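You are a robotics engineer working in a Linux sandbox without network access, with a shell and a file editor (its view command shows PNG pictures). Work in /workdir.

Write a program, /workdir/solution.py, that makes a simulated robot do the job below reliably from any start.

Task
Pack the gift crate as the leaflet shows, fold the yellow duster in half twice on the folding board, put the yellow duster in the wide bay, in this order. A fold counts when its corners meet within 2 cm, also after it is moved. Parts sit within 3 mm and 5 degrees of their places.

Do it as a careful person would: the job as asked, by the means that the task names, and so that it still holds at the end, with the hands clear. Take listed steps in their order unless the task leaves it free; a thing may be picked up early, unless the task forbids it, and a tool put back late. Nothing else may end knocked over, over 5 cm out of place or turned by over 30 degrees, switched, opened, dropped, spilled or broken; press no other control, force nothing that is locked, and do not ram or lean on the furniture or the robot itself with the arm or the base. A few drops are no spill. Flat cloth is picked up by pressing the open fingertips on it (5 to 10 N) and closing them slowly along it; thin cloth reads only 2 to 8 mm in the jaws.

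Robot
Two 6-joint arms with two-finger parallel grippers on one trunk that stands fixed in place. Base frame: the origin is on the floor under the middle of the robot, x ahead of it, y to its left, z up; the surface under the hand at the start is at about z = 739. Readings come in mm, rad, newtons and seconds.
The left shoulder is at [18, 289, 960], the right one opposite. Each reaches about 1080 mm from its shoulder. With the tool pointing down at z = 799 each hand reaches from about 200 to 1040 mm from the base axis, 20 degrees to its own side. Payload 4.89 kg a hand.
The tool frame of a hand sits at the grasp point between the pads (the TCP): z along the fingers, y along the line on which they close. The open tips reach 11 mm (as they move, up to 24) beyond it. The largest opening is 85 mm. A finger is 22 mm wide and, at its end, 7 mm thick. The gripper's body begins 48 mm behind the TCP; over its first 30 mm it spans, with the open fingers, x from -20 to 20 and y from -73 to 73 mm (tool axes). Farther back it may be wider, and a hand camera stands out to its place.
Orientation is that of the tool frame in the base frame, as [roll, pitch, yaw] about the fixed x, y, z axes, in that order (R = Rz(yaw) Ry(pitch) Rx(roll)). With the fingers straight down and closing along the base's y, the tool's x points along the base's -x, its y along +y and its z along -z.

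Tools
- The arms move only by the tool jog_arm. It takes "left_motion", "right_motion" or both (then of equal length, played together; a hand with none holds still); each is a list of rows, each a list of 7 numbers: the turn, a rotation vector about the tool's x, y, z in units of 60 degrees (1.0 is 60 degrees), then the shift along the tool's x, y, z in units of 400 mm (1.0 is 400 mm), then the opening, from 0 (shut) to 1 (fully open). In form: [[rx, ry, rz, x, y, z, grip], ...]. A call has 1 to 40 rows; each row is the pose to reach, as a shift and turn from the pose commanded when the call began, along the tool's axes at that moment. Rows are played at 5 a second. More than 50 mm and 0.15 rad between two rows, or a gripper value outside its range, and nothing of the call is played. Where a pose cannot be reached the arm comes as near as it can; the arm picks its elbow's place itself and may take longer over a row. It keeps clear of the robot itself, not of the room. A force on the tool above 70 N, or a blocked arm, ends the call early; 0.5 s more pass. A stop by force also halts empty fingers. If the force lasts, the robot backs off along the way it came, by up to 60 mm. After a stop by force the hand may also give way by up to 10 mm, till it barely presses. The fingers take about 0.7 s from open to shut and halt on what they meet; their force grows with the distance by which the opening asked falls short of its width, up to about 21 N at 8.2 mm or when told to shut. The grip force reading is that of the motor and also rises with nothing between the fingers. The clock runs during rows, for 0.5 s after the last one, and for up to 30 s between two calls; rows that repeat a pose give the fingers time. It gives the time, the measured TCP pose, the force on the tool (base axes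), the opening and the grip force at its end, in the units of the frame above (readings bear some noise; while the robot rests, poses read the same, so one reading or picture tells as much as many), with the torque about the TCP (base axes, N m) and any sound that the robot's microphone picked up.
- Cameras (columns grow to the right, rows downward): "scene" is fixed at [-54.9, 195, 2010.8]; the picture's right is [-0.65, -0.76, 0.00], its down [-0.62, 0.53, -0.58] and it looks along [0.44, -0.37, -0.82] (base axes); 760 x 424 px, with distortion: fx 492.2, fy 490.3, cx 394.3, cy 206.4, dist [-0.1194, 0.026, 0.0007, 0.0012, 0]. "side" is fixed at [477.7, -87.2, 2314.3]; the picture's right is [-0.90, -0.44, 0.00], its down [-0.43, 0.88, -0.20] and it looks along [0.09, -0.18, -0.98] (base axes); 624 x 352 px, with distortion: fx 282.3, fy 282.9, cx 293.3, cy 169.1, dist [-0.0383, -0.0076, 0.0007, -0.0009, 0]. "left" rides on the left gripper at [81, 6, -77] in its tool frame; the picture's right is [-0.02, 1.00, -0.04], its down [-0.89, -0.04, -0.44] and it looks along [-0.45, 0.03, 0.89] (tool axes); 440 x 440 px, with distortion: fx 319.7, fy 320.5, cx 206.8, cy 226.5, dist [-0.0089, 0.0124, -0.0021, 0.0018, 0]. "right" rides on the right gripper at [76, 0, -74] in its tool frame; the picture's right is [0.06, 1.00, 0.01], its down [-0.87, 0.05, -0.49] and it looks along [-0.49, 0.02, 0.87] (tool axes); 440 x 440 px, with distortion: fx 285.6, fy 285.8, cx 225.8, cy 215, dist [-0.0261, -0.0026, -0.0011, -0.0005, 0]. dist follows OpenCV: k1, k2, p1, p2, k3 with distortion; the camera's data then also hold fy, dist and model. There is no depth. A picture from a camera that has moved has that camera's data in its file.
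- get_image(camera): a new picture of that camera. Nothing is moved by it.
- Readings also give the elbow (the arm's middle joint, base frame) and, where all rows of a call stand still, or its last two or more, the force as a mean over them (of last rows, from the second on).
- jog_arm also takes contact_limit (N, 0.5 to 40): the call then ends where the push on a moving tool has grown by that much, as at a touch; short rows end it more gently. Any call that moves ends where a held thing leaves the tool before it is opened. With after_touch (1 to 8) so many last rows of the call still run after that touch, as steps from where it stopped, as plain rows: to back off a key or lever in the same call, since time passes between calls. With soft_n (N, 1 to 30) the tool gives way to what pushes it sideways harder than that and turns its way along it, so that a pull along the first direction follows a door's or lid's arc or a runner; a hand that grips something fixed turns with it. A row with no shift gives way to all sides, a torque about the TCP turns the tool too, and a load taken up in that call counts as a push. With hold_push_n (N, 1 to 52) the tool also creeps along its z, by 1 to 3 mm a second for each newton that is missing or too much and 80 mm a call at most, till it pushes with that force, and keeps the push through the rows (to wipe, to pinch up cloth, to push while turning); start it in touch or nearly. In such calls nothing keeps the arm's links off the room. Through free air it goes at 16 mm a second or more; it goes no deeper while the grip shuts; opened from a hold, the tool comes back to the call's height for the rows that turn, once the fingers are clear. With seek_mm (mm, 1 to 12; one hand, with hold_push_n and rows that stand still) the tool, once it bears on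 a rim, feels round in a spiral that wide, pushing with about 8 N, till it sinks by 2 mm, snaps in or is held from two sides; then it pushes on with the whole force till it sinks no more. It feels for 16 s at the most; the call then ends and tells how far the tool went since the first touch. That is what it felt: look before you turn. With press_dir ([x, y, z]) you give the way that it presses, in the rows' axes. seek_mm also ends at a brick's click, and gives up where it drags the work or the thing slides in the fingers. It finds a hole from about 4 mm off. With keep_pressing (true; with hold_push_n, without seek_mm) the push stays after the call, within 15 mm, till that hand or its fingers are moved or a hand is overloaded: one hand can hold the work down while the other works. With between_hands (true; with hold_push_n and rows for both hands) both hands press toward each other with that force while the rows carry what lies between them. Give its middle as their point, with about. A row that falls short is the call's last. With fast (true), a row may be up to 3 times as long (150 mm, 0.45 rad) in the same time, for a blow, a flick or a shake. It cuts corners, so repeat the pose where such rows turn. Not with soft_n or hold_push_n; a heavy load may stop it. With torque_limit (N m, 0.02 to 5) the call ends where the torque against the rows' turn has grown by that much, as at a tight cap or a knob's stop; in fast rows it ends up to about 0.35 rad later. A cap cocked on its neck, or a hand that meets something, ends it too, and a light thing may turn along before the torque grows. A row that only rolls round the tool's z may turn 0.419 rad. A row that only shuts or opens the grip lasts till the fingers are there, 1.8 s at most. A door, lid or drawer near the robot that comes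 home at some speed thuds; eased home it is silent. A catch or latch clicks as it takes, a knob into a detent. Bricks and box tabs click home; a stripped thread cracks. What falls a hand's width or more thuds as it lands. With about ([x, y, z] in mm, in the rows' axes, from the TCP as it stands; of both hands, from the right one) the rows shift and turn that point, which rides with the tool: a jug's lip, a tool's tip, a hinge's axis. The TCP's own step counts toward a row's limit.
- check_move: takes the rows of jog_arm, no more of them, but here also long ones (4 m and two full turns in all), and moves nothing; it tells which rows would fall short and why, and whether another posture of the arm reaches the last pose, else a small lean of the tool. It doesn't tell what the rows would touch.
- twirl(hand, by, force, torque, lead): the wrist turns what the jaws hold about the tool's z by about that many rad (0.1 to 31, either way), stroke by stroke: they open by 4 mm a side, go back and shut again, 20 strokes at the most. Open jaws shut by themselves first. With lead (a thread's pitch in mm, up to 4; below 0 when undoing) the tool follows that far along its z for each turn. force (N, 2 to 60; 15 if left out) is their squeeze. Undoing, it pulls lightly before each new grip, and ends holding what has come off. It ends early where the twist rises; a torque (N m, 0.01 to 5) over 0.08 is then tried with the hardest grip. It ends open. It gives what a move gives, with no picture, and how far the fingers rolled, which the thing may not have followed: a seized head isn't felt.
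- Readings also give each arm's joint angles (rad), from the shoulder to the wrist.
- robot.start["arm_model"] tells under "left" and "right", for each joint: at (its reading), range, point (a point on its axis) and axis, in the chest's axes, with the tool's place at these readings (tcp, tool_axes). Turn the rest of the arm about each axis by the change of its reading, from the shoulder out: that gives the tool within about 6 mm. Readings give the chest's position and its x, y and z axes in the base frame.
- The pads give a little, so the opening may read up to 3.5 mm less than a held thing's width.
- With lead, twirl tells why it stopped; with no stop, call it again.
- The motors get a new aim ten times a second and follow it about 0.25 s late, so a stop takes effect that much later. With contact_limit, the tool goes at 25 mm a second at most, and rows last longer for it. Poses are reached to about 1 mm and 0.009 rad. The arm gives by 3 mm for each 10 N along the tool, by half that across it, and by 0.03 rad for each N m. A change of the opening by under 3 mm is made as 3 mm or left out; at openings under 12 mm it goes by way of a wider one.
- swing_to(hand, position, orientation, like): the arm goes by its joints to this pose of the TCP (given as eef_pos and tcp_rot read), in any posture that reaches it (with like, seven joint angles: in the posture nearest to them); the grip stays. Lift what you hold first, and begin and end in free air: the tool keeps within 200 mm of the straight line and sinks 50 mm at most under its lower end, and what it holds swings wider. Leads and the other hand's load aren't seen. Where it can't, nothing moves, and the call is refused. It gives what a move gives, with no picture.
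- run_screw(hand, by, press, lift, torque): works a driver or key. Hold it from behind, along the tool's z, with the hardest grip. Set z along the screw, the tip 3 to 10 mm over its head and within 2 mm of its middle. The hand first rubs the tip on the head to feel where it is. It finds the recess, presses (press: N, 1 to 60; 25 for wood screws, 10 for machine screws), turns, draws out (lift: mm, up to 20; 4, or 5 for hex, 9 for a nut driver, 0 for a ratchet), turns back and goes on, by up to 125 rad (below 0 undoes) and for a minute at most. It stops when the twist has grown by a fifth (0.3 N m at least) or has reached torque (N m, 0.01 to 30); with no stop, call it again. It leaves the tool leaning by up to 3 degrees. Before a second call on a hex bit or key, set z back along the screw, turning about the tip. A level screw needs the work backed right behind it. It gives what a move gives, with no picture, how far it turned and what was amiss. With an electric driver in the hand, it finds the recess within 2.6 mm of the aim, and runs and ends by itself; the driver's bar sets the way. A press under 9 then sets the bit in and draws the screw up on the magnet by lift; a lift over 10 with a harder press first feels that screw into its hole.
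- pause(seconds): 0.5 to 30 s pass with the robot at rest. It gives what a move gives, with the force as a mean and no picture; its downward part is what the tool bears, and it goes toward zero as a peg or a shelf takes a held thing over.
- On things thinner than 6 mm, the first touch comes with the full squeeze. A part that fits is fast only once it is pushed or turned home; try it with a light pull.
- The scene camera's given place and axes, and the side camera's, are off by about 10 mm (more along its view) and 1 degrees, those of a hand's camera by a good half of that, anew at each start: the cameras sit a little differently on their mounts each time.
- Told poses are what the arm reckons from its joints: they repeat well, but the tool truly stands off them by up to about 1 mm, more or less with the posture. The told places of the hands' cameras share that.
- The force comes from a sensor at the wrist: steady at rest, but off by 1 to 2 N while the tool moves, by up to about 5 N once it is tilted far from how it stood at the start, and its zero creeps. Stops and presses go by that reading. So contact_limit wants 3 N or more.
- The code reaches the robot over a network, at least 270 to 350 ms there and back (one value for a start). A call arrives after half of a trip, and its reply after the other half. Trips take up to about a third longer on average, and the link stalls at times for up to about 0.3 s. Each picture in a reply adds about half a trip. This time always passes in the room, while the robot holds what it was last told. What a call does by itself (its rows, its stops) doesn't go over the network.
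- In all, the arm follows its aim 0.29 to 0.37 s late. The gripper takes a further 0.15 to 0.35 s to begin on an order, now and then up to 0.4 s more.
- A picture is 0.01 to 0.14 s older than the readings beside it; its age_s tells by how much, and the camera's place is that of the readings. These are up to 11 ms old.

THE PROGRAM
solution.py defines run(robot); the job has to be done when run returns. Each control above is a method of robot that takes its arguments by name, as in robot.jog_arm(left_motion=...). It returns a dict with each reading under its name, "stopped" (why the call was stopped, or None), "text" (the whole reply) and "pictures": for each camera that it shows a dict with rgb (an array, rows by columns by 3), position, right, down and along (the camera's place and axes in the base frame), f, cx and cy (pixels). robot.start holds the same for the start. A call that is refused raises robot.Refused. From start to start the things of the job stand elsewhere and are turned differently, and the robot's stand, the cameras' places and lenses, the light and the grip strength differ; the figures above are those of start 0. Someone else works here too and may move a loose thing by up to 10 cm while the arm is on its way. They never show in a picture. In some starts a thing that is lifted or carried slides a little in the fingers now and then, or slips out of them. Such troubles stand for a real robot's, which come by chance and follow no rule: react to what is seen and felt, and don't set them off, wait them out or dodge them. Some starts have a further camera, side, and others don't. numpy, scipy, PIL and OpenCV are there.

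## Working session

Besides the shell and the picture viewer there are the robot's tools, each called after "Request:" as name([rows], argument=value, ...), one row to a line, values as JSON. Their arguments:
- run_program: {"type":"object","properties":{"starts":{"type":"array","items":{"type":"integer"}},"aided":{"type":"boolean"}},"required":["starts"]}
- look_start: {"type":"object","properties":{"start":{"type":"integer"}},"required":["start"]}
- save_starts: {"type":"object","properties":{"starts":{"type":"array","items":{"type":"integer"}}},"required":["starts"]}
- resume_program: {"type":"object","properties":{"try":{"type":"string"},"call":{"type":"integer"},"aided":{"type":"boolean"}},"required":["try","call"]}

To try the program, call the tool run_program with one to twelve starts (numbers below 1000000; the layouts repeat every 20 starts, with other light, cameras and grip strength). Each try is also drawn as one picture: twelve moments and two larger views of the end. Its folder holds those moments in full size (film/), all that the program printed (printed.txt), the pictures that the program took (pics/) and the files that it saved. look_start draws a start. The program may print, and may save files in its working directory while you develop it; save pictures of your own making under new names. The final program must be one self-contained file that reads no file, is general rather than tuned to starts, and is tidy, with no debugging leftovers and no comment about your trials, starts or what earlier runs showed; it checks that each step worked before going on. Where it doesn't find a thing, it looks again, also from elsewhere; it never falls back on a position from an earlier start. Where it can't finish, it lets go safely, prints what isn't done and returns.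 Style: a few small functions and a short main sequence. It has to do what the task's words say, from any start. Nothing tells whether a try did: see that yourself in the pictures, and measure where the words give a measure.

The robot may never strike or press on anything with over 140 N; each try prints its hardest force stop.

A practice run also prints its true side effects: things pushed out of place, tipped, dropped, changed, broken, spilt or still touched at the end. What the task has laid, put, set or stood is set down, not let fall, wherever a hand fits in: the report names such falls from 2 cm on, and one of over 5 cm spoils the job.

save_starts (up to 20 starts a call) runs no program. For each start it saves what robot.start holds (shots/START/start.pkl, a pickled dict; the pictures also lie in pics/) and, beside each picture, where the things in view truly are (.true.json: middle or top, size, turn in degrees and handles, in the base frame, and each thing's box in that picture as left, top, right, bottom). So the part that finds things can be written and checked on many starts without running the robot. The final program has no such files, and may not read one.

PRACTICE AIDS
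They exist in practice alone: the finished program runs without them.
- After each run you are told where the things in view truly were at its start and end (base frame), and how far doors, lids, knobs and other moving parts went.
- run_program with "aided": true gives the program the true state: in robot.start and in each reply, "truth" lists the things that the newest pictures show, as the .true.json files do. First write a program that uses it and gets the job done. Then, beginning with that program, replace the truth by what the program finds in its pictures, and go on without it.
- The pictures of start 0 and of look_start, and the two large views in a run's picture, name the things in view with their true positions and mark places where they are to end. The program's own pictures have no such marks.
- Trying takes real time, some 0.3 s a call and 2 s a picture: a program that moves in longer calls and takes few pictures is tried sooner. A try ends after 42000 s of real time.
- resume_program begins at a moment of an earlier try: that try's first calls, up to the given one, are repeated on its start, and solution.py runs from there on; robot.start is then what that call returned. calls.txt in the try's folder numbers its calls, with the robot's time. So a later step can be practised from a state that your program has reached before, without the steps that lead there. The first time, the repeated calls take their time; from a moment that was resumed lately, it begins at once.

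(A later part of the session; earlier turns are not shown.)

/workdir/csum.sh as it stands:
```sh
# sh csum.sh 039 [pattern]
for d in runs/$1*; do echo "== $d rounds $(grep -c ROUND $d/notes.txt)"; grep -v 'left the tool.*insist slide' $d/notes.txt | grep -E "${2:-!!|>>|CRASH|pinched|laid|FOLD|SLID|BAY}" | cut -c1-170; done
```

Request:
run_program(starts=[2,63,9,10,12,13,14,15,16,17,18,19], aided=true)

```text
start 2: the program ran to its end; ended at 913 s after 460 calls; force stops 0; side effects: duster is still touched; picture: runs/066_start2/film.png
truly, at the start (base frame, mm): long pale divider middle [713.0, 52.0, 764.0], turned -77.0 degrees; short dark divider middle [648.0, 41.0, 764.0], turned -76.0 degrees; long pale divider middle [746.0, 60.0, 764.0], turned -77.0 degrees; short dark divider middle [683.0, 36.0, 764.0], turned -77.0 degrees; name board middle [614.0, 38.0, 764.0], turned -74.0 degrees; feed bottle middle [501.0, 56.0, 783.0], turned -84.0 degrees; twine spool middle [497.0, -128.0, 771.0], turned -44.0 degrees; oil bottle middle [430.0, 38.0, 783.0], turned 61.0 degrees; seedling pot middle [576.0, -70.0, 771.0], turned -84.0 degrees; wax jar middle [527.0, -1.0, 770.0], turned 102.0 degrees; seedling pot middle [448.0, -63.0, 771.0], turned -60.0 degrees; yellow duster middle [439.0, 507.0, 761.0], its own corners [[501.0, 590.0, 759.0], [524.0, 527.0, 752.0], [342.0, 417.0, 746.0], [409.0, 580.0, 754.0]], 34% lying open; folding board top [462.0, 516.0, 745.0], turned -77.0 degrees; wide bay top [468.0, 241.0, 746.0], turned -83.0 degrees; gift crate middle [524.0, 248.0, 763.0], turned -83.0 degrees; wooden pot middle [888.0, -220.0, 1208.0], turned -74.0 degrees
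truly, at the end (base frame, mm): long pale divider middle [609.0, 258.0, 765.0], turned -83.0 degrees; short dark divider middle [609.0, 230.0, 765.0], turned 7.0 degrees; long pale divider middle [554.0, 251.0, 765.0], turned -83.0 degrees; short dark divider middle [602.0, 284.0, 765.0], turned 7.0 degrees; name board middle [387.0, 230.0, 765.0], turned -83.0 degrees; feed bottle middle [632.0, 314.0, 788.0], turned -45.0 degrees; twine spool middle [637.0, 260.0, 777.0], turned -1.0 degrees; oil bottle middle [643.0, 208.0, 788.0], turned 84.0 degrees; seedling pot middle [587.0, 200.0, 776.0], turned -82.0 degrees; wax jar middle [581.0, 254.0, 776.0], turned 81.0 degrees; seedling pot middle [575.0, 307.0, 776.0], turned -173.0 degrees; yellow duster middle [376.0, 480.0, 747.0], its own corners [[521.0, 364.0, 746.0], [278.0, 346.0, 765.0], [234.0, 595.0, 748.0], [489.0, 620.0, 746.0]], 96% lying open; folding board top [462.0, 516.0, 745.0], turned -77.0 degrees; wide bay top [467.0, 240.0, 746.0], turned -83.0 degrees; gift crate middle [523.0, 247.0, 763.0], turned -83.0 degrees

start 63: the program ran to its end; ended at 807 s after 410 calls; force stops 0; side effects: duster is still touched; picture: runs/066_start63/film.png
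truly, at the start (base frame, mm): long pale divider middle [584.0, -97.0, 767.0], turned -84.0 degrees; short dark divider middle [616.0, -94.0, 767.0], turned -84.0 degrees; long pale divider middle [712.0, -84.0, 767.0], turned -84.0 degrees; short dark divider middle [648.0, -90.0, 767.0], turned -84.0 degrees; name board middle [680.0, -87.0, 767.0], turned -84.0 degrees; feed bottle middle [511.0, -72.0, 785.0], turned -146.0 degrees; twine spool middle [452.0, -74.0, 774.0], turned -22.0 degrees; oil bottle middle [380.0, -57.0, 785.0], turned 131.0 degrees; seedling pot middle [538.0, -181.0, 773.0], turned 64.0 degrees; wax jar middle [444.0, -208.0, 773.0], turned 36.0 degrees; seedling pot middle [389.0, -124.0, 773.0], turned 104.0 degrees; yellow duster middle [515.0, 427.0, 766.0], its own corners [[591.0, 508.0, 758.0], [596.0, 433.0, 765.0], [417.0, 363.0, 749.0], [501.0, 491.0, 772.0]], 31% lying open; folding board top [493.0, 406.0, 749.0], turned -84.0 degrees; wide bay top [455.0, 139.0, 749.0], turned -94.0 degrees; leaflet middle [857.0, 157.0, 883.0], turned -76.0 degrees; wooden pot middle [819.0, -379.0, 1215.0], turned -82.0 degrees
truly, at the end (base frame, mm): long pale divider middle [593.0, 131.0, 768.0], turned -94.0 degrees; short dark divider middle [588.0, 106.0, 768.0], turned -3.0 degrees; long pale divider middle [538.0, 135.0, 768.0], turned -93.0 degrees; short dark divider middle [590.0, 158.0, 768.0], turned -4.0 degrees; name board middle [375.0, 145.0, 768.0], turned -93.0 degrees; feed bottle middle [624.0, 183.0, 791.0], turned -110.0 degrees; twine spool middle [620.0, 130.0, 779.0], turned -1.0 degrees; oil bottle middle [617.0, 78.0, 791.0], turned 151.0 degrees; seedling pot middle [563.0, 81.0, 779.0], turned -4.0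 degrees; wax jar middle [565.0, 132.0, 778.0], turned 27.0 degrees; seedling pot middle [569.0, 184.0, 779.0], turned 86.0 degrees; yellow duster middle [394.0, 430.0, 750.0], its own corners [[534.0, 311.0, 749.0], [287.0, 296.0, 771.0], [257.0, 551.0, 734.0], [513.0, 567.0, 750.0]], 95% lying open; folding board top [493.0, 406.0, 749.0], turned -84.0 degrees; wide bay top [455.0, 140.0, 749.0], turned -93.0 degrees; gift crate middle [509.0, 136.0, 766.0], turned -93.0 degrees

start 9: the program ran to its end; ended at 1152 s after 581 calls; force stops 0; side effects: none; picture: runs/066_start9/film.png
truly, at the start (base frame, mm): long pale divider middle [815.0, 8.0, 759.0], turned -76.0 degrees; short dark divider middle [750.0, -8.0, 759.0], turned -76.0 degrees; long pale divider middle [848.0, 17.0, 759.0], turned -76.0 degrees; short dark divider middle [782.0, 0.0, 759.0], turned -76.0 degrees; name board middle [718.0, -20.0, 759.0], turned -74.0 degrees; feed bottle middle [556.0, 21.0, 779.0], turned -100.0 degrees; twine spool middle [654.0, 51.0, 766.0], turned -46.0 degrees; oil bottle middle [523.0, -22.0, 779.0], turned 119.0 degrees; seedling pot middle [662.0, -104.0, 766.0], turned 113.0 degrees; wax jar middle [618.0, -32.0, 765.0], turned 8.0 degrees; seedling pot middle [596.0, -119.0, 766.0], turned -68.0 degrees; yellow duster middle [552.0, 456.0, 755.0], its own corners [[612.0, 560.0, 754.0], [643.0, 504.0, 740.0], [478.0, 364.0, 740.0], [450.0, 503.0, 740.0]], 38% lying open; folding board top [560.0, 471.0, 740.0], turned -76.0 degrees; wide bay top [567.0, 201.0, 741.0], turned -73.0 degrees; gift crate middle [622.0, 218.0, 758.0], turned -73.0 degrees
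truly, at the end (base frame, mm): long pale divider middle [707.0, 243.0, 760.0], turned -73.0 degrees; short dark divider middle [695.0, 268.0, 760.0], turned 17.0 degrees; long pale divider middle [652.0, 227.0, 760.0], turned -73.0 degrees; short dark divider middle [711.0, 216.0, 760.0], turned 17.0 degrees; name board middle [487.0, 177.0, 760.0], turned -73.0 degrees; feed bottle middle [718.0, 304.0, 784.0], turned -67.0 degrees; twine spool middle [735.0, 252.0, 772.0], turned -28.0 degrees; oil bottle middle [750.0, 199.0, 784.0], turned 137.0 degrees; seedling pot middle [663.0, 287.0, 772.0], turned -163.0 degrees; wax jar middle [679.0, 235.0, 771.0], turned 56.0 degrees; seedling pot middle [695.0, 182.0, 772.0], turned 17.0 degrees; yellow duster middle [576.0, 178.0, 746.0], its own corners [[620.0, 255.0, 748.0], [614.0, 256.0, 743.0], [613.0, 251.0, 742.0], [610.0, 249.0, 741.0]], 24% lying open; folding board top [560.0, 471.0, 740.0], turned -76.0 degrees; wide bay top [567.0, 201.0, 741.0], turned -73.0 degrees; gift crate middle [622.0, 217.0, 758.0], turned -73.0 degrees; leaflet middle [982.0, 222.0, 859.0], turned -73.0 degrees

start 10: the program ran to its end; ended at 1301 s after 637 calls; force stops 0; side effects: none; picture: runs/066_start10/film.png
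truly, at the start (base frame, mm): long pale divider middle [532.0, -216.0, 764.0], turned 81.0 degrees; short dark divider middle [568.0, -222.0, 764.0], turned -99.0 degrees; long pale divider middle [677.0, -239.0, 764.0], turned -99.0 degrees; short dark divider middle [604.0, -227.0, 764.0], turned -99.0 degrees; name board middle [643.0, -220.0, 764.0], turned 79.0 degrees; feed bottle middle [402.0, -130.0, 785.0], turned -2.0 degrees; twine spool middle [503.0, -115.0, 772.0], turned 140.0 degrees; oil bottle middle [508.0, -338.0, 785.0], turned -96.0 degrees; seedling pot middle [574.0, -341.0, 771.0], turned 100.0 degrees; wax jar middle [459.0, -165.0, 771.0], turned 77.0 degrees; seedling pot middle [367.0, -243.0, 771.0], turned 83.0 degrees; yellow duster middle [582.0, 302.0, 760.0], its own corners [[636.0, 367.0, 743.0], [676.0, 305.0, 747.0], [487.0, 250.0, 743.0], [546.0, 374.0, 743.0]], 30% lying open; wide bay top [458.0, 22.0, 743.0], turned -97.0 degrees; wooden pot middle [695.0, -550.0, 1207.0], turned -97.0 degrees; gift crate middle [520.0, 14.0, 763.0], turned -97.0 degrees; leaflet middle [822.0, -36.0, 862.0], turned -98.0 degrees
truly, at the end (base frame, mm): long pale divider middle [616.0, 3.0, 765.0], turned -97.0 degrees; short dark divider middle [614.0, 33.0, 765.0], turned -7.0 degrees; long pale divider middle [554.0, 11.0, 765.0], turned -97.0 degrees; short dark divider middle [608.0, -26.0, 765.0], turned -7.0 degrees; name board middle [367.0, 31.0, 765.0], turned 83.0 degrees; feed bottle middle [654.0, 59.0, 791.0], turned 15.0 degrees; twine spool middle [647.0, 0.0, 778.0], turned -158.0 degrees; oil bottle middle [640.0, -60.0, 791.0], turned -79.0 degrees; seedling pot middle [578.0, -53.0, 777.0], turned 173.0 degrees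; wax jar middle [585.0, 7.0, 777.0], turned 50.0 degrees; seedling pot middle [592.0, 66.0, 777.0], turned 173.0 degrees; yellow duster middle [452.0, 6.0, 750.0], its own corners [[526.0, 57.0, 751.0], [510.0, 58.0, 744.0], [522.0, 45.0, 756.0], [519.0, 63.0, 753.0]], 27% lying open; folding board top [582.0, 292.0, 742.0], turned -99.0 degrees; wide bay top [458.0, 21.0, 743.0], turned -97.0 degrees; gift crate middle [520.0, 14.0, 763.0], turned -97.0 degrees; leaflet middle [822.0, -36.0, 862.0], turned -98.0 degrees

start 12: the program ran to its end; ended at 1087 s after 558 calls; force stops 0; side effects: none; picture: runs/066_start12/film.png
truly, at the start (base frame, mm): long pale divider middle [787.0, -36.0, 762.0], turned -83.0 degrees; short dark divider middle [718.0, -39.0, 762.0], turned -82.0 degrees; long pale divider middle [821.0, -24.0, 762.0], turned -82.0 degrees; short dark divider middle [752.0, -34.0, 762.0], turned -82.0 degrees; name board middle [686.0, -59.0, 762.0], turned -80.0 degrees; feed bottle middle [648.0, -156.0, 781.0], turned -92.0 degrees; twine spool middle [552.0, -135.0, 769.0], turned 79.0 degrees; oil bottle middle [441.0, 40.0, 781.0], turned -143.0 degrees; seedling pot middle [507.0, -2.0, 769.0], turned -78.0 degrees; wax jar middle [622.0, 29.0, 768.0], turned 40.0 degrees; seedling pot middle [628.0, -66.0, 769.0], turned 106.0 degrees; yellow duster middle [552.0, 407.0, 759.0], its own corners [[613.0, 500.0, 759.0], [636.0, 434.0, 754.0], [448.0, 333.0, 742.0], [559.0, 476.0, 753.0]], 29% lying open; folding board top [577.0, 456.0, 742.0], turned -82.0 degrees; wide bay top [535.0, 164.0, 742.0], turned -90.0 degrees; gift crate middle [595.0, 164.0, 761.0], turned -90.0 degrees; leaflet middle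 [950.0, 227.0, 863.0], turned -75.0 degrees
truly, at the end (base frame, mm): long pale divider middle [687.0, 163.0, 763.0], turned -90.0 degrees; short dark divider middle [683.0, 135.0, 763.0], turned 0.0 degrees; long pale divider middle [628.0, 163.0, 763.0], turned -90.0 degrees; short dark divider middle [683.0, 192.0, 763.0], turned 0.0 degrees; name board middle [452.0, 162.0, 763.0], turned -90.0 degrees; feed bottle middle [716.0, 219.0, 787.0], turned -55.0 degrees; twine spool middle [715.0, 164.0, 775.0], turned 101.0 degrees; oil bottle middle [717.0, 105.0, 787.0], turned -121.0 degrees; seedling pot middle [659.0, 106.0, 775.0], turned -89.0 degrees; wax jar middle [657.0, 163.0, 774.0], turned 76.0 degrees; seedling pot middle [658.0, 220.0, 775.0], turned 180.0 degrees; yellow duster middle [535.0, 143.0, 747.0], its own corners [[602.0, 201.0, 750.0], [588.0, 201.0, 747.0], [598.0, 203.0, 744.0], [599.0, 203.0, 743.0]], 25% lying open; folding board top [577.0, 456.0, 742.0], turned -82.0 degrees; wide bay top [537.0, 162.0, 742.0], turned -90.0 degrees; gift crate middle [596.0, 163.0, 761.0], turned -90.0 degrees; leaflet middle [950.0, 227.0, 863.0], turned -75.0 degrees

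start 13: the program ran to its end; ended at 1054 s after 558 calls; force stops 0; side effects: none; picture: runs/066_start13/film.png
truly, at the start (base frame, mm): long pale divider middle [829.0, 63.0, 772.0], turned -77.0 degrees; short dark divider middle [761.0, 48.0, 772.0], turned -77.0 degrees; long pale divider middle [727.0, 40.0, 772.0], turned 103.0 degrees; short dark divider middle [795.0, 56.0, 772.0], turned -77.0 degrees; name board middle [863.0, 71.0, 772.0], turned 103.0 degrees; feed bottle middle [584.0, -3.0, 792.0], turned 75.0 degrees; twine spool middle [658.0, -40.0, 780.0], turned 153.0 degrees; oil bottle middle [597.0, -100.0, 792.0], turned 27.0 degrees; seedling pot middle [533.0, -33.0, 779.0], turned -76.0 degrees; wax jar middle [559.0, 80.0, 779.0], turned -110.0 degrees; seedling pot middle [660.0, 96.0, 779.0], turned 20.0 degrees; yellow duster middle [571.0, 527.0, 769.0], its own corners [[622.0, 634.0, 770.0], [665.0, 566.0, 757.0], [501.0, 420.0, 753.0], [473.0, 575.0, 753.0]], 37% lying open; wide bay top [562.0, 227.0, 753.0], turned -79.0 degrees; gift crate middle [621.0, 238.0, 771.0], turned -79.0 degrees
truly, at the end (base frame, mm): long pale divider middle [652.0, 246.0, 773.0], turned -79.0 degrees; short dark divider middle [700.0, 284.0, 773.0], turned 11.0 degrees; long pale divider middle [710.0, 256.0, 773.0], turned 101.0 degrees; short dark divider middle [765.0, 67.0, 767.0], turned -51.0 degrees; name board middle [477.0, 212.0, 773.0], turned 101.0 degrees; feed bottle middle [728.0, 317.0, 798.0], turned 99.0 degrees; twine spool middle [738.0, 262.0, 786.0], turned -179.0 degrees; oil bottle middle [749.0, 206.0, 798.0], turned 59.0 degrees; seedling pot middle [670.0, 306.0, 785.0], turned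 11.0 degrees; wax jar middle [681.0, 250.0, 785.0], turned -142.0 degrees; seedling pot middle [692.0, 196.0, 785.0], turned 11.0 degrees; yellow duster middle [564.0, 205.0, 758.0], its own corners [[607.0, 277.0, 760.0], [609.0, 274.0, 756.0], [610.0, 278.0, 755.0], [611.0, 278.0, 754.0]], 25% lying open; folding board top [583.0, 531.0, 752.0], turned -77.0 degrees; wide bay top [561.0, 228.0, 753.0], turned -79.0 degrees; gift crate middle [620.0, 239.0, 771.0], turned -79.0 degrees; leaflet middle [977.0, 222.0, 887.0], turned -72.0 degrees

start 14: the program ran to its end; ended at 1187 s after 615 calls; force stops 0; side effects: none; picture: runs/066_start14/film.png
truly, at the start (base frame, mm): long pale divider middle [785.0, -79.0, 776.0], turned -86.0 degrees; short dark divider middle [713.0, -75.0, 776.0], turned -84.0 degrees; long pale divider middle [751.0, -88.0, 776.0], turned 97.0 degrees; short dark divider middle [820.0, -64.0, 776.0], turned 96.0 degrees; name board middle [677.0, -78.0, 776.0], turned -84.0 degrees; feed bottle middle [514.0, -119.0, 796.0], turned -104.0 degrees; twine spool middle [600.0, -24.0, 783.0], turned -82.0 degrees; oil bottle middle [497.0, -200.0, 796.0], turned 105.0 degrees; seedling pot middle [617.0, -189.0, 783.0], turned -56.0 degrees; wax jar middle [510.0, -30.0, 782.0], turned -107.0 degrees; seedling pot middle [606.0, -104.0, 783.0], turned -79.0 degrees; yellow duster middle [613.0, 396.0, 772.0], its own corners [[679.0, 491.0, 769.0], [695.0, 417.0, 769.0], [538.0, 304.0, 755.0], [510.0, 427.0, 755.0]], 33% lying open; folding board top [595.0, 426.0, 755.0], turned -84.0 degrees; wide bay top [555.0, 130.0, 756.0], turned -90.0 degrees; gift crate middle [616.0, 130.0, 775.0], turned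 -90.0 degrees; wooden pot middle [918.0, -361.0, 1217.0], turned -82.0 degrees
truly, at the end (base frame, mm): long pale divider middle [709.0, 131.0, 777.0], turned -90.0 degrees; short dark divider middle [705.0, 159.0, 777.0], turned 0.0 degrees; long pale divider middle [648.0, 130.0, 777.0], turned 90.0 degrees; short dark divider middle [704.0, 101.0, 777.0], turned 0.0 degrees; name board middle [464.0, 131.0, 777.0], turned -90.0 degrees; feed bottle middle [738.0, 189.0, 802.0], turned -94.0 degrees; twine spool middle [739.0, 130.0, 790.0], turned -48.0 degrees; oil bottle middle [739.0, 71.0, 802.0], turned 128.0 degrees; seedling pot middle [678.0, 72.0, 789.0], turned -90.0 degrees; wax jar middle [679.0, 132.0, 789.0], turned -70.0 degrees; seedling pot middle [679.0, 190.0, 789.0], turned -90.0 degrees; yellow duster middle [552.0, 113.0, 759.0], its own corners [[636.0, 146.0, 757.0], [611.0, 176.0, 758.0], [608.0, 178.0, 758.0], [606.0, 178.0, 757.0]], 28% lying open; folding board top [595.0, 426.0, 755.0], turned -84.0 degrees; wide bay top [554.0, 131.0, 756.0], turned -90.0 degrees; gift crate middle [615.0, 131.0, 775.0], turned -90.0 degrees; leaflet middle [955.0, 153.0, 876.0], turned -88.0 degrees

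start 15: the program ran to its end; ended at 1076 s after 533 calls; force stops 0; side effects: none; picture: runs/066_start15/film.png
truly, at the start (base frame, mm): long pale divider middle [698.0, -300.0, 770.0], turned 85.0 degrees; short dark divider middle [768.0, -306.0, 770.0], turned 85.0 degrees; long pale divider middle [627.0, -286.0, 770.0], turned -95.0 degrees; short dark divider middle [733.0, -294.0, 770.0], turned 85.0 degrees; name board middle [663.0, -297.0, 770.0], turned 85.0 degrees; feed bottle middle [703.0, -430.0, 790.0], turned 36.0 degrees; twine spool middle [447.0, -239.0, 778.0], turned 125.0 degrees; oil bottle middle [426.0, -344.0, 790.0], turned -72.0 degrees; seedling pot middle [564.0, -397.0, 777.0], turned -113.0 degrees; wax jar middle [535.0, -313.0, 777.0], turned -73.0 degrees; seedling pot middle [553.0, -202.0, 777.0], turned 85.0 degrees; yellow duster middle [627.0, 192.0, 766.0], its own corners [[680.0, 298.0, 766.0], [702.0, 229.0, 767.0], [557.0, 103.0, 750.0], [537.0, 246.0, 751.0]], 34% lying open; folding board top [637.0, 217.0, 750.0], turned -95.0 degrees; wide bay top [534.0, -64.0, 751.0], turned -92.0 degrees; gift crate middle [594.0, -67.0, 769.0], turned -92.0 degrees; wooden pot middle [812.0, -616.0, 1215.0], turned -93.0 degrees
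truly, at the end (base frame, mm): long pale divider middle [688.0, -72.0, 771.0], turned 87.0 degrees; short dark divider middle [683.0, -100.0, 771.0], turned -3.0 degrees; long pale divider middle [628.0, -69.0, 771.0], turned -93.0 degrees; short dark divider middle [686.0, -44.0, 771.0], turned -2.0 degrees; name board middle [449.0, -61.0, 771.0], turned 87.0 degrees; feed bottle middle [720.0, -17.0, 796.0], turned 127.0 degrees; twine spool middle [718.0, -75.0, 784.0], turned 126.0 degrees; oil bottle middle [714.0, -132.0, 796.0], turned -54.0 degrees; seedling pot middle [656.0, -128.0, 783.0], turned -93.0 degrees; wax jar middle [659.0, -72.0, 783.0], turned -10.0 degrees; seedling pot middle [661.0, -13.0, 783.0], turned 87.0 degrees; yellow duster middle [538.0, -94.0, 757.0], its own corners [[605.0, -37.0, 754.0], [608.0, -41.0, 751.0], [601.0, -42.0, 751.0], [590.0, -42.0, 751.0]], 24% lying open; folding board top [637.0, 217.0, 750.0], turned -95.0 degrees; wide bay top [535.0, -65.0, 751.0], turned -93.0 degrees; gift crate middle [596.0, -68.0, 769.0], turned -93.0 degrees; leaflet middle [981.0, -130.0, 884.0], turned -95.0 degrees

start 16: the program ran to its end; ended at 1090 s after 558 calls; force stops 0; side effects: none; picture: runs/066_start16/film.png
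truly, at the start (base frame, mm): long pale divider middle [654.0, -365.0, 756.0], turned -97.0 degrees; short dark divider middle [584.0, -356.0, 756.0], turned -97.0 degrees; long pale divider middle [689.0, -369.0, 756.0], turned -97.0 degrees; short dark divider middle [551.0, -342.0, 756.0], turned 82.0 degrees; name board middle [619.0, -360.0, 756.0], turned 83.0 degrees; feed bottle middle [376.0, -310.0, 776.0], turned -155.0 degrees; twine spool middle [460.0, -279.0, 764.0], turned -144.0 degrees; oil bottle middle [750.0, -434.0, 776.0], turned -111.0 degrees; seedling pot middle [488.0, -374.0, 763.0], turned 30.0 degrees; wax jar middle [379.0, -426.0, 763.0], turned -175.0 degrees; seedling pot middle [408.0, -368.0, 763.0], turned 59.0 degrees; yellow duster middle [565.0, 167.0, 753.0], its own corners [[657.0, 207.0, 741.0], [653.0, 131.0, 748.0], [440.0, 138.0, 736.0], [592.0, 226.0, 747.0]], 31% lying open; folding board top [582.0, 159.0, 736.0], turned -97.0 degrees; wide bay top [459.0, -123.0, 737.0], turned -101.0 degrees; gift crate middle [518.0, -134.0, 755.0], turned -101.0 degrees; leaflet middle [881.0, -173.0, 859.0], turned -103.0 degrees
truly, at the end (base frame, mm): long pale divider middle [608.0, -150.0, 757.0], turned -101.0 degrees; short dark divider middle [610.0, -122.0, 757.0], turned -11.0 degrees; long pale divider middle [550.0, -140.0, 757.0], turned -101.0 degrees; short dark divider middle [599.0, -178.0, 757.0], turned -10.0 degrees; name board middle [373.0, -106.0, 757.0], turned 79.0 degrees; feed bottle middle [649.0, -100.0, 782.0], turned -129.0 degrees; twine spool middle [637.0, -156.0, 770.0], turned -148.0 degrees; oil bottle middle [627.0, -213.0, 782.0], turned -99.0 degrees; seedling pot middle [568.0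, -201.0, 769.0], turned 79.0 degrees; wax jar middle [579.0, -145.0, 769.0], turned -88.0 degrees; seedling pot middle [588.0, -88.0, 769.0], turned -11.0 degrees; yellow duster middle [446.0, -148.0, 743.0], its own corners [[503.0, -104.0, 750.0], [533.0, -109.0, 740.0], [529.0, -102.0, 737.0], [496.0, -99.0, 737.0]], 26% lying open; folding board top [582.0, 159.0, 736.0], turned -97.0 degrees; wide bay top [459.0, -123.0, 737.0], turned -101.0 degrees; gift crate middle [518.0, -134.0, 755.0], turned -101.0 degrees; leaflet middle [881.0, -173.0, 859.0], turned -103.0 degrees

start 17: the program ran to its end; ended at 1066 s after 541 calls; force stops 0; side effects: none; picture: runs/066_start17/film.png
truly, at the start (base frame, mm): long pale divider middle [770.0, -334.0, 769.0], turned -93.0 degrees; short dark divider middle [702.0, -330.0, 769.0], turned -93.0 degrees; long pale divider middle [803.0, -336.0, 769.0], turned -93.0 degrees; short dark divider middle [736.0, -337.0, 769.0], turned -91.0 degrees; name board middle [669.0, -329.0, 769.0], turned -93.0 degrees; feed bottle middle [501.0, -344.0, 788.0], turned 110.0 degrees; twine spool middle [571.0, -255.0, 776.0], turned -96.0 degrees; oil bottle middle [473.0, -214.0, 788.0], turned -116.0 degrees; seedling pot middle [623.0, -432.0, 776.0], turned -78.0 degrees; wax jar middle [467.0, -416.0, 775.0], turned -11.0 degrees; seedling pot middle [592.0, -375.0, 776.0], turned -85.0 degrees; yellow duster middle [652.0, 225.0, 766.0], its own corners [[739.0, 288.0, 762.0], [727.0, 206.0, 754.0], [546.0, 185.0, 751.0], [614.0, 319.0, 751.0]], 35% lying open; folding board top [660.0, 182.0, 750.0], turned -93.0 degrees; wide bay top [564.0, -109.0, 751.0], turned -102.0 degrees; gift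 crate middle [620.0, -121.0, 768.0], turned -102.0 degrees
truly, at the end (base frame, mm): long pale divider middle [704.0, -140.0, 770.0], turned -102.0 degrees; short dark divider middle [695.0, -166.0, 770.0], turned -12.0 degrees; long pale divider middle [648.0, -128.0, 770.0], turned -102.0 degrees; short dark divider middle [706.0, -113.0, 770.0], turned -12.0 degrees; name board middle [481.0, -92.0, 770.0], turned 78.0 degrees; feed bottle middle [744.0, -92.0, 794.0], turned 131.0 degrees; twine spool middle [732.0, -146.0, 782.0], turned -91.0 degrees; oil bottle middle [721.0, -199.0, 794.0], turned -125.0 degrees; seedling pot middle [665.0, -188.0, 782.0], turned -12.0 degrees; wax jar middle [677.0, -133.0, 781.0], turned 56.0 degrees; seedling pot middle [688.0, -80.0, 782.0], turned -102.0 degrees; yellow duster middle [550.0, -138.0, 760.0], its own corners [[626.0, -93.0, 764.0], [615.0, -89.0, 754.0], [616.0, -87.0, 751.0], [608.0, -87.0, 751.0]], 23% lying open; folding board top [660.0, 182.0, 750.0], turned -93.0 degrees; wide bay top [562.0, -110.0, 751.0], turned -102.0 degrees; gift crate middle [618.0, -122.0, 768.0], turned -102.0 degrees; leaflet middle [965.0, -209.0, 871.0], turned -82.0 degrees

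start 18: the program ran to its end; ended at 1116 s after 558 calls; force stops 0; side effects: none; picture: runs/066_start18/film.png
truly, at the start (base frame, mm): long pale divider middle [797.0, -71.0, 771.0], turned -78.0 degrees; short dark divider middle [722.0, -72.0, 771.0], turned -78.0 degrees; long pale divider middle [831.0, -49.0, 771.0], turned -78.0 degrees; short dark divider middle [758.0, -64.0, 771.0], turned -78.0 degrees; name board middle [685.0, -80.0, 771.0], turned -78.0 degrees; feed bottle middle [533.0, -170.0, 793.0], turned -108.0 degrees; twine spool middle [468.0, -50.0, 779.0], turned -133.0 degrees; oil bottle middle [562.0, -32.0, 793.0], turned 16.0 degrees; seedling pot middle [758.0, -198.0, 779.0], turned -172.0 degrees; wax jar middle [633.0, -210.0, 778.0], turned -98.0 degrees; seedling pot middle [607.0, -124.0, 779.0], turned 73.0 degrees; yellow duster middle [536.0, 347.0, 765.0], its own corners [[554.0, 463.0, 771.0], [609.0, 414.0, 754.0], [471.0, 249.0, 750.0], [509.0, 396.0, 769.0]], 32% lying open; folding board top [550.0, 412.0, 750.0], turned -78.0 degrees; wide bay top [556.0, 109.0, 751.0], turned -68.0 degrees; wooden pot middle [959.0, -333.0, 1213.0], turned -76.0 degrees; gift crate middle [615.0, 134.0, 770.0], turned -68.0 degrees
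truly, at the end (base frame, mm): long pale divider middle [704.0, 170.0, 772.0], turned -67.0 degrees; short dark divider middle [711.0, 142.0, 772.0], turned 23.0 degrees; long pale divider middle [646.0, 147.0, 772.0], turned -67.0 degrees; short dark divider middle [688.0, 198.0, 772.0], turned 23.0 degrees; name board middle [470.0, 73.0, 772.0], turned -67.0 degrees; feed bottle middle [711.0, 241.0, 799.0], turned -68.0 degrees; twine spool middle [734.0, 183.0, 786.0], turned -92.0 degrees; oil bottle middle [756.0, 127.0, 799.0], turned 42.0 degrees; seedling pot middle [699.0, 103.0, 785.0], turned -68.0 degrees; wax jar middle [675.0, 159.0, 785.0], turned -103.0 degrees; seedling pot middle [650.0, 215.0, 785.0], turned 113.0 degrees; yellow duster middle [571.0, 84.0, 756.0], its own corners [[611.0, 165.0, 760.0], [608.0, 163.0, 751.0], [600.0, 161.0, 752.0], [593.0, 155.0, 751.0]], 26% lying open; folding board top [550.0, 412.0, 750.0], turned -78.0 degrees; wide bay top [555.0, 109.0, 751.0], turned -67.0 degrees; gift crate middle [614.0, 133.0, 770.0], turned -67.0 degrees; leaflet middle [942.0, 204.0, 878.0], turned -68.0 degrees

start 19: the program ran to its end; ended at 1033 s after 526 calls; force stops 0; side effects: none; picture: runs/066_start19/film.png
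truly, at the start (base frame, mm): long pale divider middle [810.0, -266.0, 755.0], turned -92.0 degrees; short dark divider middle [740.0, -271.0, 755.0], turned -91.0 degrees; long pale divider middle [844.0, -254.0, 755.0], turned -91.0 degrees; short dark divider middle [775.0, -271.0, 755.0], turned -91.0 degrees; name board middle [705.0, -270.0, 755.0], turned -91.0 degrees; feed bottle middle [519.0, -257.0, 775.0], turned 136.0 degrees; twine spool middle [609.0, -166.0, 763.0], turned -139.0 degrees; oil bottle middle [626.0, -239.0, 775.0], turned -83.0 degrees; seedling pot middle [738.0, -385.0, 762.0], turned -152.0 degrees; wax jar middle [662.0, -353.0, 762.0], turned -65.0 degrees; seedling pot middle [573.0, -313.0, 762.0], turned 152.0 degrees; yellow duster middle [656.0, 215.0, 751.0], its own corners [[744.0, 301.0, 750.0], [744.0, 229.0, 745.0], [563.0, 155.0, 736.0], [555.0, 273.0, 736.0]], 35% lying open; folding board top [679.0, 240.0, 736.0], turned -91.0 degrees; wide bay top [589.0, -32.0, 736.0], turned -99.0 degrees; gift crate middle [648.0, -41.0, 754.0], turned -99.0 degrees
truly, at the end (base frame, mm): long pale divider middle [680.0, -47.0, 756.0], turned -98.0 degrees; short dark divider middle [731.0, -82.0, 756.0], turned -8.0 degrees; long pale divider middle [738.0, -55.0, 756.0], turned -98.0 degrees; short dark divider middle [738.0, -26.0, 756.0], turned -8.0 degrees; name board middle [506.0, -19.0, 756.0], turned -99.0 degrees; feed bottle middle [775.0, -4.0, 781.0], turned 158.0 degrees; twine spool middle [768.0, -58.0, 769.0], turned -177.0 degrees; oil bottle middle [759.0, -115.0, 781.0], turned -76.0 degrees; seedling pot middle [701.0, -107.0, 768.0], turned -8.0 degrees; wax jar middle [710.0, -50.0, 768.0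], turned -12.0 degrees; seedling pot middle [718.0, 6.0, 768.0], turned 172.0 degrees; yellow duster middle [585.0, -59.0, 743.0], its own corners [[647.0, -3.0, 742.0], [652.0, -5.0, 738.0], [649.0, 1.0, 738.0], [649.0, -15.0, 737.0]], 24% lying open; folding board top [679.0, 240.0, 736.0], turned -91.0 degrees; wide bay top [590.0, -32.0, 736.0], turned -98.0 degrees; gift crate middle [649.0, -41.0, 754.0], turned -98.0 degrees; leaflet middle [1007.0, -42.0, 858.0], turned -92.0 degrees
```

```bash
cd /workdir; sh csum.sh 066 'CRASH|FLAT|FOLD|END|took|hold |fold2|PUT|!!' | cut -c1-200; python3 psum.py 066 6 | grep -v '  load'
```

```text
== runs/066_start10 rounds 5
258 !! left stopped in row 5 (left hand): the held thing left the tool; the commanded pose is now the measured one [ -80.17 -272.56   -0.39] move travel
998 FLAT True -204.5 10
1027 hold right -88 0 0 48 -19
1039 took 1.6 [250, 250, 252, 259, 363, 351] [[-217, 135, -16], [33, 132, 9], [40, -121, 5], [-209, -122, 20]]
1044 hold left 105 45 15 48 -24
1056 took 11.5 [238, 245, 253, 256, 354, 348] [[-212, 135, 24], [25, 136, 9], [36, -117, 6], [-209, -122, 20]]
1102 FOLD1 [19, 9, 252, 259, 251, 261] [[42, 134, 15], [25, 136, 5], [42, -117, 7], [38, -125, 5]]
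1102 fold2 right 10
1177 hold right -3 30 15 40 -11
1188 took 1.9 [18, 9, 245, 248, 243, 250] [[25, -50, 16], [26, -36, 5], [-218, -61, 21], [-222, -57, 28]]
1226 FOLD2 [19, 11, 18, 8, 5, 15] [[40, -56, 12], [42, -39, 5], [35, -54, 13], [46, -51, 14]]
1256 hold right -73 0 0 48 -14
1269 took 9.6 [18, 22, 28, 7, 17, 15] [[-110, -128, 13], [-108, -111, 5], [-126, -128, 19], [-105, -123, 14]]
1300 END [17, 18, 21, 9, 13, 13] [[-19, -242, 13], [-35, -244, 6], [-21, -255, 18], [-27, -237, 15]]
== runs/066_start12 rounds 1
776 !! left None [ 1.29 -0.09  7.71] press slide
797 FLAT True -204.5 20
825 hold right -74 45 30 48 -6
837 took 1.6 [251, 258, 255, 255, 370, 350] [[42, -116, 6], [-208, -98, 20], [-209, 156, 6], [50, 140, 10]]
842 hold left 124 45 15 48 -24
854 took 1.6 [247, 248, 254, 256, 361, 350] [[39, -115, 6], [-207, -99, 20], [-200, 156, 16], [49, 141, 9]]
901 FOLD1 [14, 4, 254, 263, 259, 258] [[51, -121, 6], [37, -116, 8], [46, 138, 8], [47, 142, 7]]
901 fold2 left 50
967 hold left 37 55 15 48 -2
978 took 1.9 [16, 3, 243, 254, 251, 246] [[-221, -16, 24], [-213, -2, 27], [30, -16, 7], [33, -16, 6]]
1012 FOLD2 [14, 2, 16, 8, 9, 15] [[40, -17, 11], [41, -3, 9], [31, -16, 7], [33, -16, 6]]
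1043 hold right -74 25 15 40 25
1054 took 2.9 [13, 1, 12, 5, 4, 12] [[-103, -123, 11], [-104, -110, 10], [-105, -122, 7], [-104, -122, 6]]
1086 END [14, 1, 10, 7, 7, 11] [[-11, -256, 14], [-25, -254, 11], [-15, -253, 8], [-14, -253, 7]]
== runs/066_start13 rounds 2
291 !! left stopped in row 10 (left hand): the held thing left the tool; the commanded pose is now the measured one [  33.15 -122.34    0.83] move travel
724 !! left None [0.64 0.16 7.12] press slide
742 FLAT True -204.5 0
798 hold right -85 30 0 48 30
809 took 1.5 [250, 259, 260, 251, 364, 355] [[36, -126, 6], [-212, -116, 31], [-210, 143, 1], [48, 125, 6]]
814 hold left 113 45 15 48 -24
826 took 1.5 [247, 259, 258, 251, 364, 354] [[33, -127, 6], [-213, -115, 31], [-212, 142, 10], [47, 124, 6]]
871 FOLD1 [4, 2, 257, 258, 259, 256] [[54, -131, 6], [57, -129, 7], [45, 128, 7], [47, 128, 6]]
871 fold2 left 40
939 hold left 33 45 0 48 -22
950 took 2.0 [4, 2, 249, 252, 253, 249] [[-221, -20, 25], [-217, -21, 24], [32, -17, 7], [31, -19, 6]]
982 FOLD2 [2, 3, 8, 11, 8, 11] [[43, -22, 8], [43, -22, 6], [36, -19, 6], [32, -20, 6]]
1013 hold right -74 25 0 40 57
1023 took 3.3 [2, 3, 5, 3, 5, 1] [[-111, -127, 9], [-111, -127, 7], [-107, -125, 6], [-110, -126, 6]]
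1053 END [5, 1, 4, 7, 5, 4] [[-32, -253, 13], [-31, -256, 9], [-29, -253, 8], [-28, -253, 7]]
== runs/066_start14 rounds 1
876 !! left None [0.26 0.02 7.48] press slide
896 FLAT True -205.0 10
926 hold right -72 45 30 48 -11
938 took 1.6 [249, 258, 259, 246, 365, 348] [[34, -120, 6], [-214, -105, 27], [-211, 152, 1], [46, 126, 7]]
943 hold left 122 45 15 48 -24
954 took 1.6 [249, 261, 256, 247, 366, 350] [[33, -119, 6], [-215, -105, 27], [-215, 151, 9], [45, 128, 7]]
999 FOLD1 [6, 5, 257, 256, 254, 259] [[38, -125, 6], [32, -128, 7], [50, 129, 7], [46, 131, 6]]
999 fold2 left 80
1051 !! left None [ 0.67 -0.28  7.  ] press slide
1067 hold left 80 45 0 48 -22
1078 took 2.1 [11, 5, 252, 261, 257, 256] [[-225, 21, 17], [-219, 28, 24], [33, 14, 7], [36, 18, 7]]
1111 FOLD2 [10, 5, 4, 19, 14, 9] [[35, 2, 10], [43, 9, 8], [43, 13, 7], [45, 18, 7]]
1144 hold right -70 25 0 40 17
1155 took 2.9 [31, 5, 5, 39, 35, 10] [[-130, -141, 6], [-106, -121, 8], [-105, -116, 7], [-103, -111, 6]]
1186 END [39, 2, 3, 43, 42, 5] [[12, -285, 8], [-9, -252, 9], [-12, -250, 9], [-14, -250, 8]]
== runs/066_start15 rounds 1
760 FLAT True -204.5 40
789 hold right -57 45 30 48 -21
801 took 1.6 [246, 253, 253, 255, 363, 348] [[34, -97, 6], [-212, -88, 27], [-220, 163, -10], [33, 159, 7]]
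807 hold left 126 55 30 48 -19
818 took 1.6 [242, 239, 252, 255, 352, 347] [[30, -93, 6], [-211, -89, 27], [-210, 164, 30], [28, 163, 7]]
865 FOLD1 [5, 19, 256, 257, 256, 257] [[32, -94, 6], [37, -93, 9], [48, 162, 6], [28, 164, 7]]
865 fold2 right 10
945 hold right 0 45 30 48 -21
957 took 2.0 [7, 21, 246, 259, 253, 253] [[-225, -50, 19], [-218, -54, 20], [28, -51, 6], [34, -30, 7]]
997 FOLD2 [4, 17, 14, 27, 12, 31] [[40, -57, 8], [38, -61, 6], [32, -48, 6], [35, -30, 7]]
1032 hold right -71 0 0 48 -14
1044 took 2.8 [3, 17, 13, 28, 11, 30] [[-117, -135, 7], [-120, -138, 6], [-122, -125, 6], [-119, -107, 6]]
1075 END [5, 10, 7, 16, 7, 18] [[-11, -254, 10], [-8, -258, 7], [-15, -259, 7], [-26, -260, 7]]
== runs/066_start16 rounds 1
766 FLAT True -205.0 50
821 hold right -51 0 0 48 -21
834 took 2.0 [241, 258, 254, 256, 362, 348] [[28, -81, 5], [-212, -75, 34], [-229, 173, -16], [29, 175, 5]]
840 hold left 142 55 15 48 -2
852 took 2.0 [238, 235, 233, 254, 337, 341] [[25, -70, 5], [-212, -74, 34], [-223, 158, 14], [10, 184, 3]]
897 FOLD1 [26, 37, 251, 255, 254, 257] [[24, -70, 5], [50, -70, 6], [56, 182, 6], [19, 185, 0]]
897 fold2 right 10
968 hold right -6 0 0 48 -24
979 took 2.0 [27, 35, 237, 246, 242, 246] [[-216, -33, 23], [-213, -59, 28], [24, -60, 7], [30, -25, 5]]
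1017 FOLD2 [28, 38, 6, 21, 23, 44] [[32, -41, 16], [37, -68, 8], [35, -62, 5], [36, -24, 5]]
1047 hold right -73 0 0 48 -17
1058 took 3.6 [26, 37, 6, 21, 24, 42] [[-123, -113, 16], [-120, -139, 9], [-116, -135, 5], [-115, -97, 5]]
1089 END [32, 33, 8, 15, 29, 38] [[-44, -271, 19], [-14, -272, 9], [-19, -265, 6], [-52, -267, 6]]
== runs/066_start17 rounds 2
771 FLAT True -204.5 20
797 hold right -73 30 0 48 -30
809 took 1.7 [244, 261, 257, 253, 367, 348] [[30, -114, 6], [-213, -100, 29], [-221, 155, -7], [39, 139, 6]]
815 hold left 122 55 30 48 -19
826 took 1.7 [242, 240, 254, 255, 354, 347] [[28, -108, 6], [-213, -99, 29], [-209, 156, 27], [31, 148, 6]]
870 FOLD1 [9, 16, 255, 259, 253, 261] [[35, -109, 6], [28, -112, 12], [45, 144, 10], [30, 150, 7]]
870 fold2 right 10
938 hold right -1 30 0 48 -30
949 took 2.0 [15, 18, 233, 252, 242, 242] [[-219, -54, 26], [-208, -44, 32], [24, -55, 10], [33, -39, 8]]
988 FOLD2 [18, 9, 9, 23, 16, 12] [[32, -60, 17], [41, -49, 6], [32, -48, 6], [33, -39, 6]]
1022 hold right -73 25 15 48 -21
1035 took 3.2 [19, 8, 3, 27, 21, 8] [[-123, -135, 19], [-113, -121, 9], [-112, -122, 6], [-112, -113, 6]]
1066 END [15, 7, 3, 23, 17, 7] [[-20, -279, 19], [-32, -275, 9], [-31, -273, 6], [-39, -274, 6]]
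== runs/066_start18 rounds 1
755 FLAT True -204.0 70
811 hold right -24 45 15 48 -2
822 took 1.6 [257, 255, 255, 250, 366, 353] [[42, -48, 5], [-215, -53, 21], [-226, 200, -12], [29, 202, 0]]
828 hold left 165 45 0 48 -22
840 took 1.6 [254, 238, 252, 251, 352, 351] [[40, -46, 5], [-215, -53, 21], [-212, 199, 35], [24, 205, 1]]
885 FOLD1 [9, 11, 258, 257, 257, 258] [[42, -49, 5], [35, -51, 12], [37, 208, 0], [25, 207, 0]]
885 fold2 right -30
991 hold right -30 45 15 48 -10
1002 took 1.9 [20, 10, 235, 255, 253, 237] [[-226, -90, 19], [-207, -88, 27], [27, -97, 6], [30, -88, 5]]
1041 FOLD2 [9, 10, 13, 28, 17, 23] [[34, -113, 13], [37, -109, 5], [31, -97, 6], [30, -87, 5]]
1071 hold right -69 25 15 40 15
1083 took 2.9 [9, 10, 11, 28, 18, 21] [[-118, -139, 13], [-117, -134, 5], [-115, -123, 6], [-117, -112, 5]]
1115 END [9, 9, 8, 22, 14, 16] [[6, -255, 15], [3, -257, 6], [-5, -257, 7], [-13, -261, 6]]
== runs/066_start19 rounds 1
740 FLAT True -204.5 20
771 hold right -73 30 0 48 -30
782 took 1.5 [240, 258, 258, 260, 371, 344] [[25, -123, 6], [-213, -99, 33], [-221, 156, -6], [37, 137, 7]]
788 hold left 124 45 15 48 -24
800 took 1.5 [236, 251, 256, 257, 364, 343] [[22, -121, 6], [-213, -99, 33], [-214, 157, 29], [36, 136, 7]]
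844 FOLD1 [21, 14, 258, 260, 270, 249] [[25, -124, 6], [43, -113, 6], [48, 145, 7], [37, 136, 6]]
844 fold2 right 10
913 hold right -7 45 30 48 -21
924 took 2.0 [22, 9, 250, 251, 258, 243] [[-221, -45, 25], [-212, -63, 16], [38, -53, 7], [30, -46, 6]]
962 FOLD2 [16, 14, 17, 17, 5, 18] [[49, -48, 10], [43, -62, 6], [46, -45, 6], [32, -47, 6]]
990 hold right -70 25 0 48 -24
1002 took 2.8 [8, 14, 16, 10, 10, 14] [[-112, -123, 10], [-114, -130, 6], [-107, -116, 6], [-121, -117, 6]]
1032 END [6, 16, 6, 13, 6, 10] [[-31, -245, 12], [-26, -247, 8], [-29, -241, 8], [-28, -257, 7]]
== runs/066_start2 rounds 2
839 FLAT True -205.0 -20
896 hold right -102 30 15 40 50
909 took 10.9 [244, 256, 252, 257, 368, 345] [[21, -162, 6], [-219, -122, 28], [-204, 130, 8], [50, 95, 6]]
909 CRASH [('run', 1771), ('fold_duster', 1651), ('first_fold', 1585), ('fold', 1556), ('reach_out', 1491)] Failed("no hand gets at the duster's edge")
== runs/066_start63 rounds 1
763 FLAT True -205.0 40
792 hold right -62 30 15 40 2
803 took 1.7 [248, 257, 259, 256, 367, 353] [[30, -100, 5], [-217, -89, 27], [-222, 167, -10], [36, 157, 6]]
803 CRASH [('run', 1771), ('fold_duster', 1651), ('first_fold', 1585), ('fold', 1556), ('reach_out', 1491)] Failed("no hand gets at the duster's edge")
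== runs/066_start9 rounds 2
764 !! left None [ 1.27 -0.05  7.39] press slide
812 FLAT True -204.5 40
840 hold right -63 45 15 48 6
851 took 1.6 [255, 254, 257, 247, 360, 355] [[43, -81, 5], [-212, -91, 19], [-221, 165, -11], [33, 166, 6]]
857 hold left 127 45 0 48 -22
870 took 1.6 [251, 243, 253, 250, 352, 354] [[40, -80, 5], [-211, -91, 19], [-214, 162, 31], [28, 170, 6]]
914 FOLD1 [1, 6, 257, 255, 257, 256] [[40, -81, 5], [41, -82, 6], [41, 176, 5], [34, 174, 4]]
914 fold2 right -30
1024 hold right -36 45 15 48 11
1036 took 1.9 [8, 6, 246, 253, 253, 247] [[-216, -90, 20], [-209, -88, 25], [37, -93, 6], [37, -87, 5]]
1077 FOLD2 [6, 6, 13, 16, 11, 16] [[50, -100, 9], [53, -97, 5], [41, -93, 6], [41, -87, 5]]
1107 hold right -70 25 15 40 30
1120 took 3.2 [8, 6, 9, 14, 8, 12] [[-109, -130, 9], [-103, -125, 6], [-111, -122, 6], [-111, -116, 5]]
1151 END [7, 3, 5, 13, 10, 8] [[7, -224, 13], [1, -221, 8], [-1, -226, 7], [-4, -227, 6]]
066_start10  loR1.1h0.7 loR0.9h0.9 shL shL0.8h-0.5 shL1.3h-0.3 twL1.4 feL1.4 oiL1.0 seL1.3 seL1.1 waL1.2 naL1.6h-0.1t=698 | min crate 0.54 part 0.41
      258 !! left stopped in row 5 (left hand): the held thing left the tool; the commanded pose is now the measured one [ -80
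      258 LOST
      276 spot short divider 0.6
066_start12  loL1.8h0.6 loL1.0h1.1 shL0.2h1.0 shL0.7h1.1 twL0.9 feL1.2 oiL2.1 seL0.6 seL2.1 waL waL waR0.2 naR0.6h-0.4t=677 | min crate 0.75 part -0.47
      long: 149 down 4.8 (-0.8 0.0 -3.7 y-0 t0)
      feed: 392 confirm 0.39 0.42 [-5.   6.5 -0. ] (5.5 -6.1 0.3 y-0 t0)
066_start13  loL1.7h0.1 loL0.9h-0.0 shL0.6h0.2 shL twL0.9 feL0.9 oiL0.1 seL1.1 seL1.8 waL1.3 naL1.0h0.0t=601 | min crate 0.71 part 0.16
      long: 106 confirm 0.77 0.31 [-2.1  0.3 -0. ] (2.2 -0.7 -1.1 y0 t0)
      long: 139 down 3.2 (1.0 -0.1 -3.8 y0 t0)
      291 !! left stopped in row 10 (left hand): the held thing left the tool; the commanded pose is now the measured one [  3
066_start14  loL0.5h1.4 loL1.7h1.2 shL1.2h1.9 shL0.4h1.6 twL twR0.7 twR0.6 feR1.7 feR1.6 oiR1.0 seR1.8 seR1.3 waR2.4 naR naR1.3h0.1t=777 | min crate 0.81 part -0.37
      twine: 346 confirm -0.37 0.04 [ 5.8  7.7 -0. ] (-46.5 -29.2 0.4 y0 t0)
      366 spot twine spool 0.85
066_start15  loR1.3h-0.5 loR0.9h-0.3 shR1.5h0.0 shR2.2h0.3 twR1.5 feR0.8 oiR0.8 seR1.8 seR1.3 waR1.4 naR0.5h-0.1t=637 | min crate 0.72 part 0.43
      name: 582 confirm 0.78 0.44 [ 4.2  0.  -0. ] (-3.0 -0.8 -1.1 y0 t0)
066_start16  loR1.1h0.8 loR0.2h0.5 shR1.6h0.9 shR0.4h1.0 twR0.7 feR0.9 oiR0.1 seR1.5 seR seR0.1 waR0.5 naR1.2h1.0t=654 | min crate 0.65 part -0.17
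      seedling: 498 confirm -0.17 0.12 [11.  -9.3  0. ] (-56.0 -25.0 0.6 y2 t0)
      515 spot seedling pot 0.93
066_start17  loR0.7h0.0 loR0.6h0.4 shR0.6h0.3 shR0.5h0.5 twR1.0 feR0.8 oiR0.8 seR0.6 seR1.6 waR1.8 naR0.8h0.4t=630 | min crate 0.78 part 0.40
066_start18  loL0.6h0.4 loL0.9h0.5 shL1.2h0.4 shL1.6h0.2 twL1.2 feL2.7 oiL0.8 seL1.0 seL1.7 waL1.1 naL0.8h0.2t=642 | min crate 0.54 part 0.31
      feed: 396 confirm 0.31 0.40 [-3.2  8.  -0. ] (3.8 -8.2 0.8 y-0 t0)
066_start19  loR0.6h0.8 loR1.1h0.4 shR0.9h0.7 shR2.0h1.1 twR1.7 feR1.6 oiR1.0 seR1.4 seR1.7 waR1.9 naR0.7h0.7t=627 | min crate 0.75 part 0.57
066_start2  loL1.1h0.4 loL0.4h0.2 shL0.9h0.8 shL0.4h0.8 twL1.2 feL0.4 oiL0.9 seL3.7 seL0.6 seL0.5 waL0.6 naL0.4h-0.1t=694 | min crate 0.78 part 0.49
      seedling: 503 down -3.0 (-0.1 -0.3 5.1 y0 t2)
066_start63  loR0.4h0.3 loR0.2h0.5 shL1.6h-0.1 shL1.3h-0.3 twL0.9 feL1.2 oiL1.1 seL1.2 seL1.3 waL1.5 naL1.0h-0.1t=650 | min crate 0.82 part 0.49
      long: 115 confirm 0.57 0.76 [-6.7 -0.1 -0. ] (6.9 -0.2 -0.6 y0 t0)
066_start9  loL1.3h0.8 loL1.1h0.5 shL0.4h0.9 shL1.1h0.6 twL1.5 feL0.2 oiL0.7 seL seR0.6 seR0.7 waR1.1 naR1.0h0.2t=666 | min crate 0.70 part 0.01
      seedling: 470 confirm 0.01 0.19 [ 11.3 -10.9   0. ] (4.8 -45.0 0.3 y0 t0)
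      492 spot seedling pot 0.95
```

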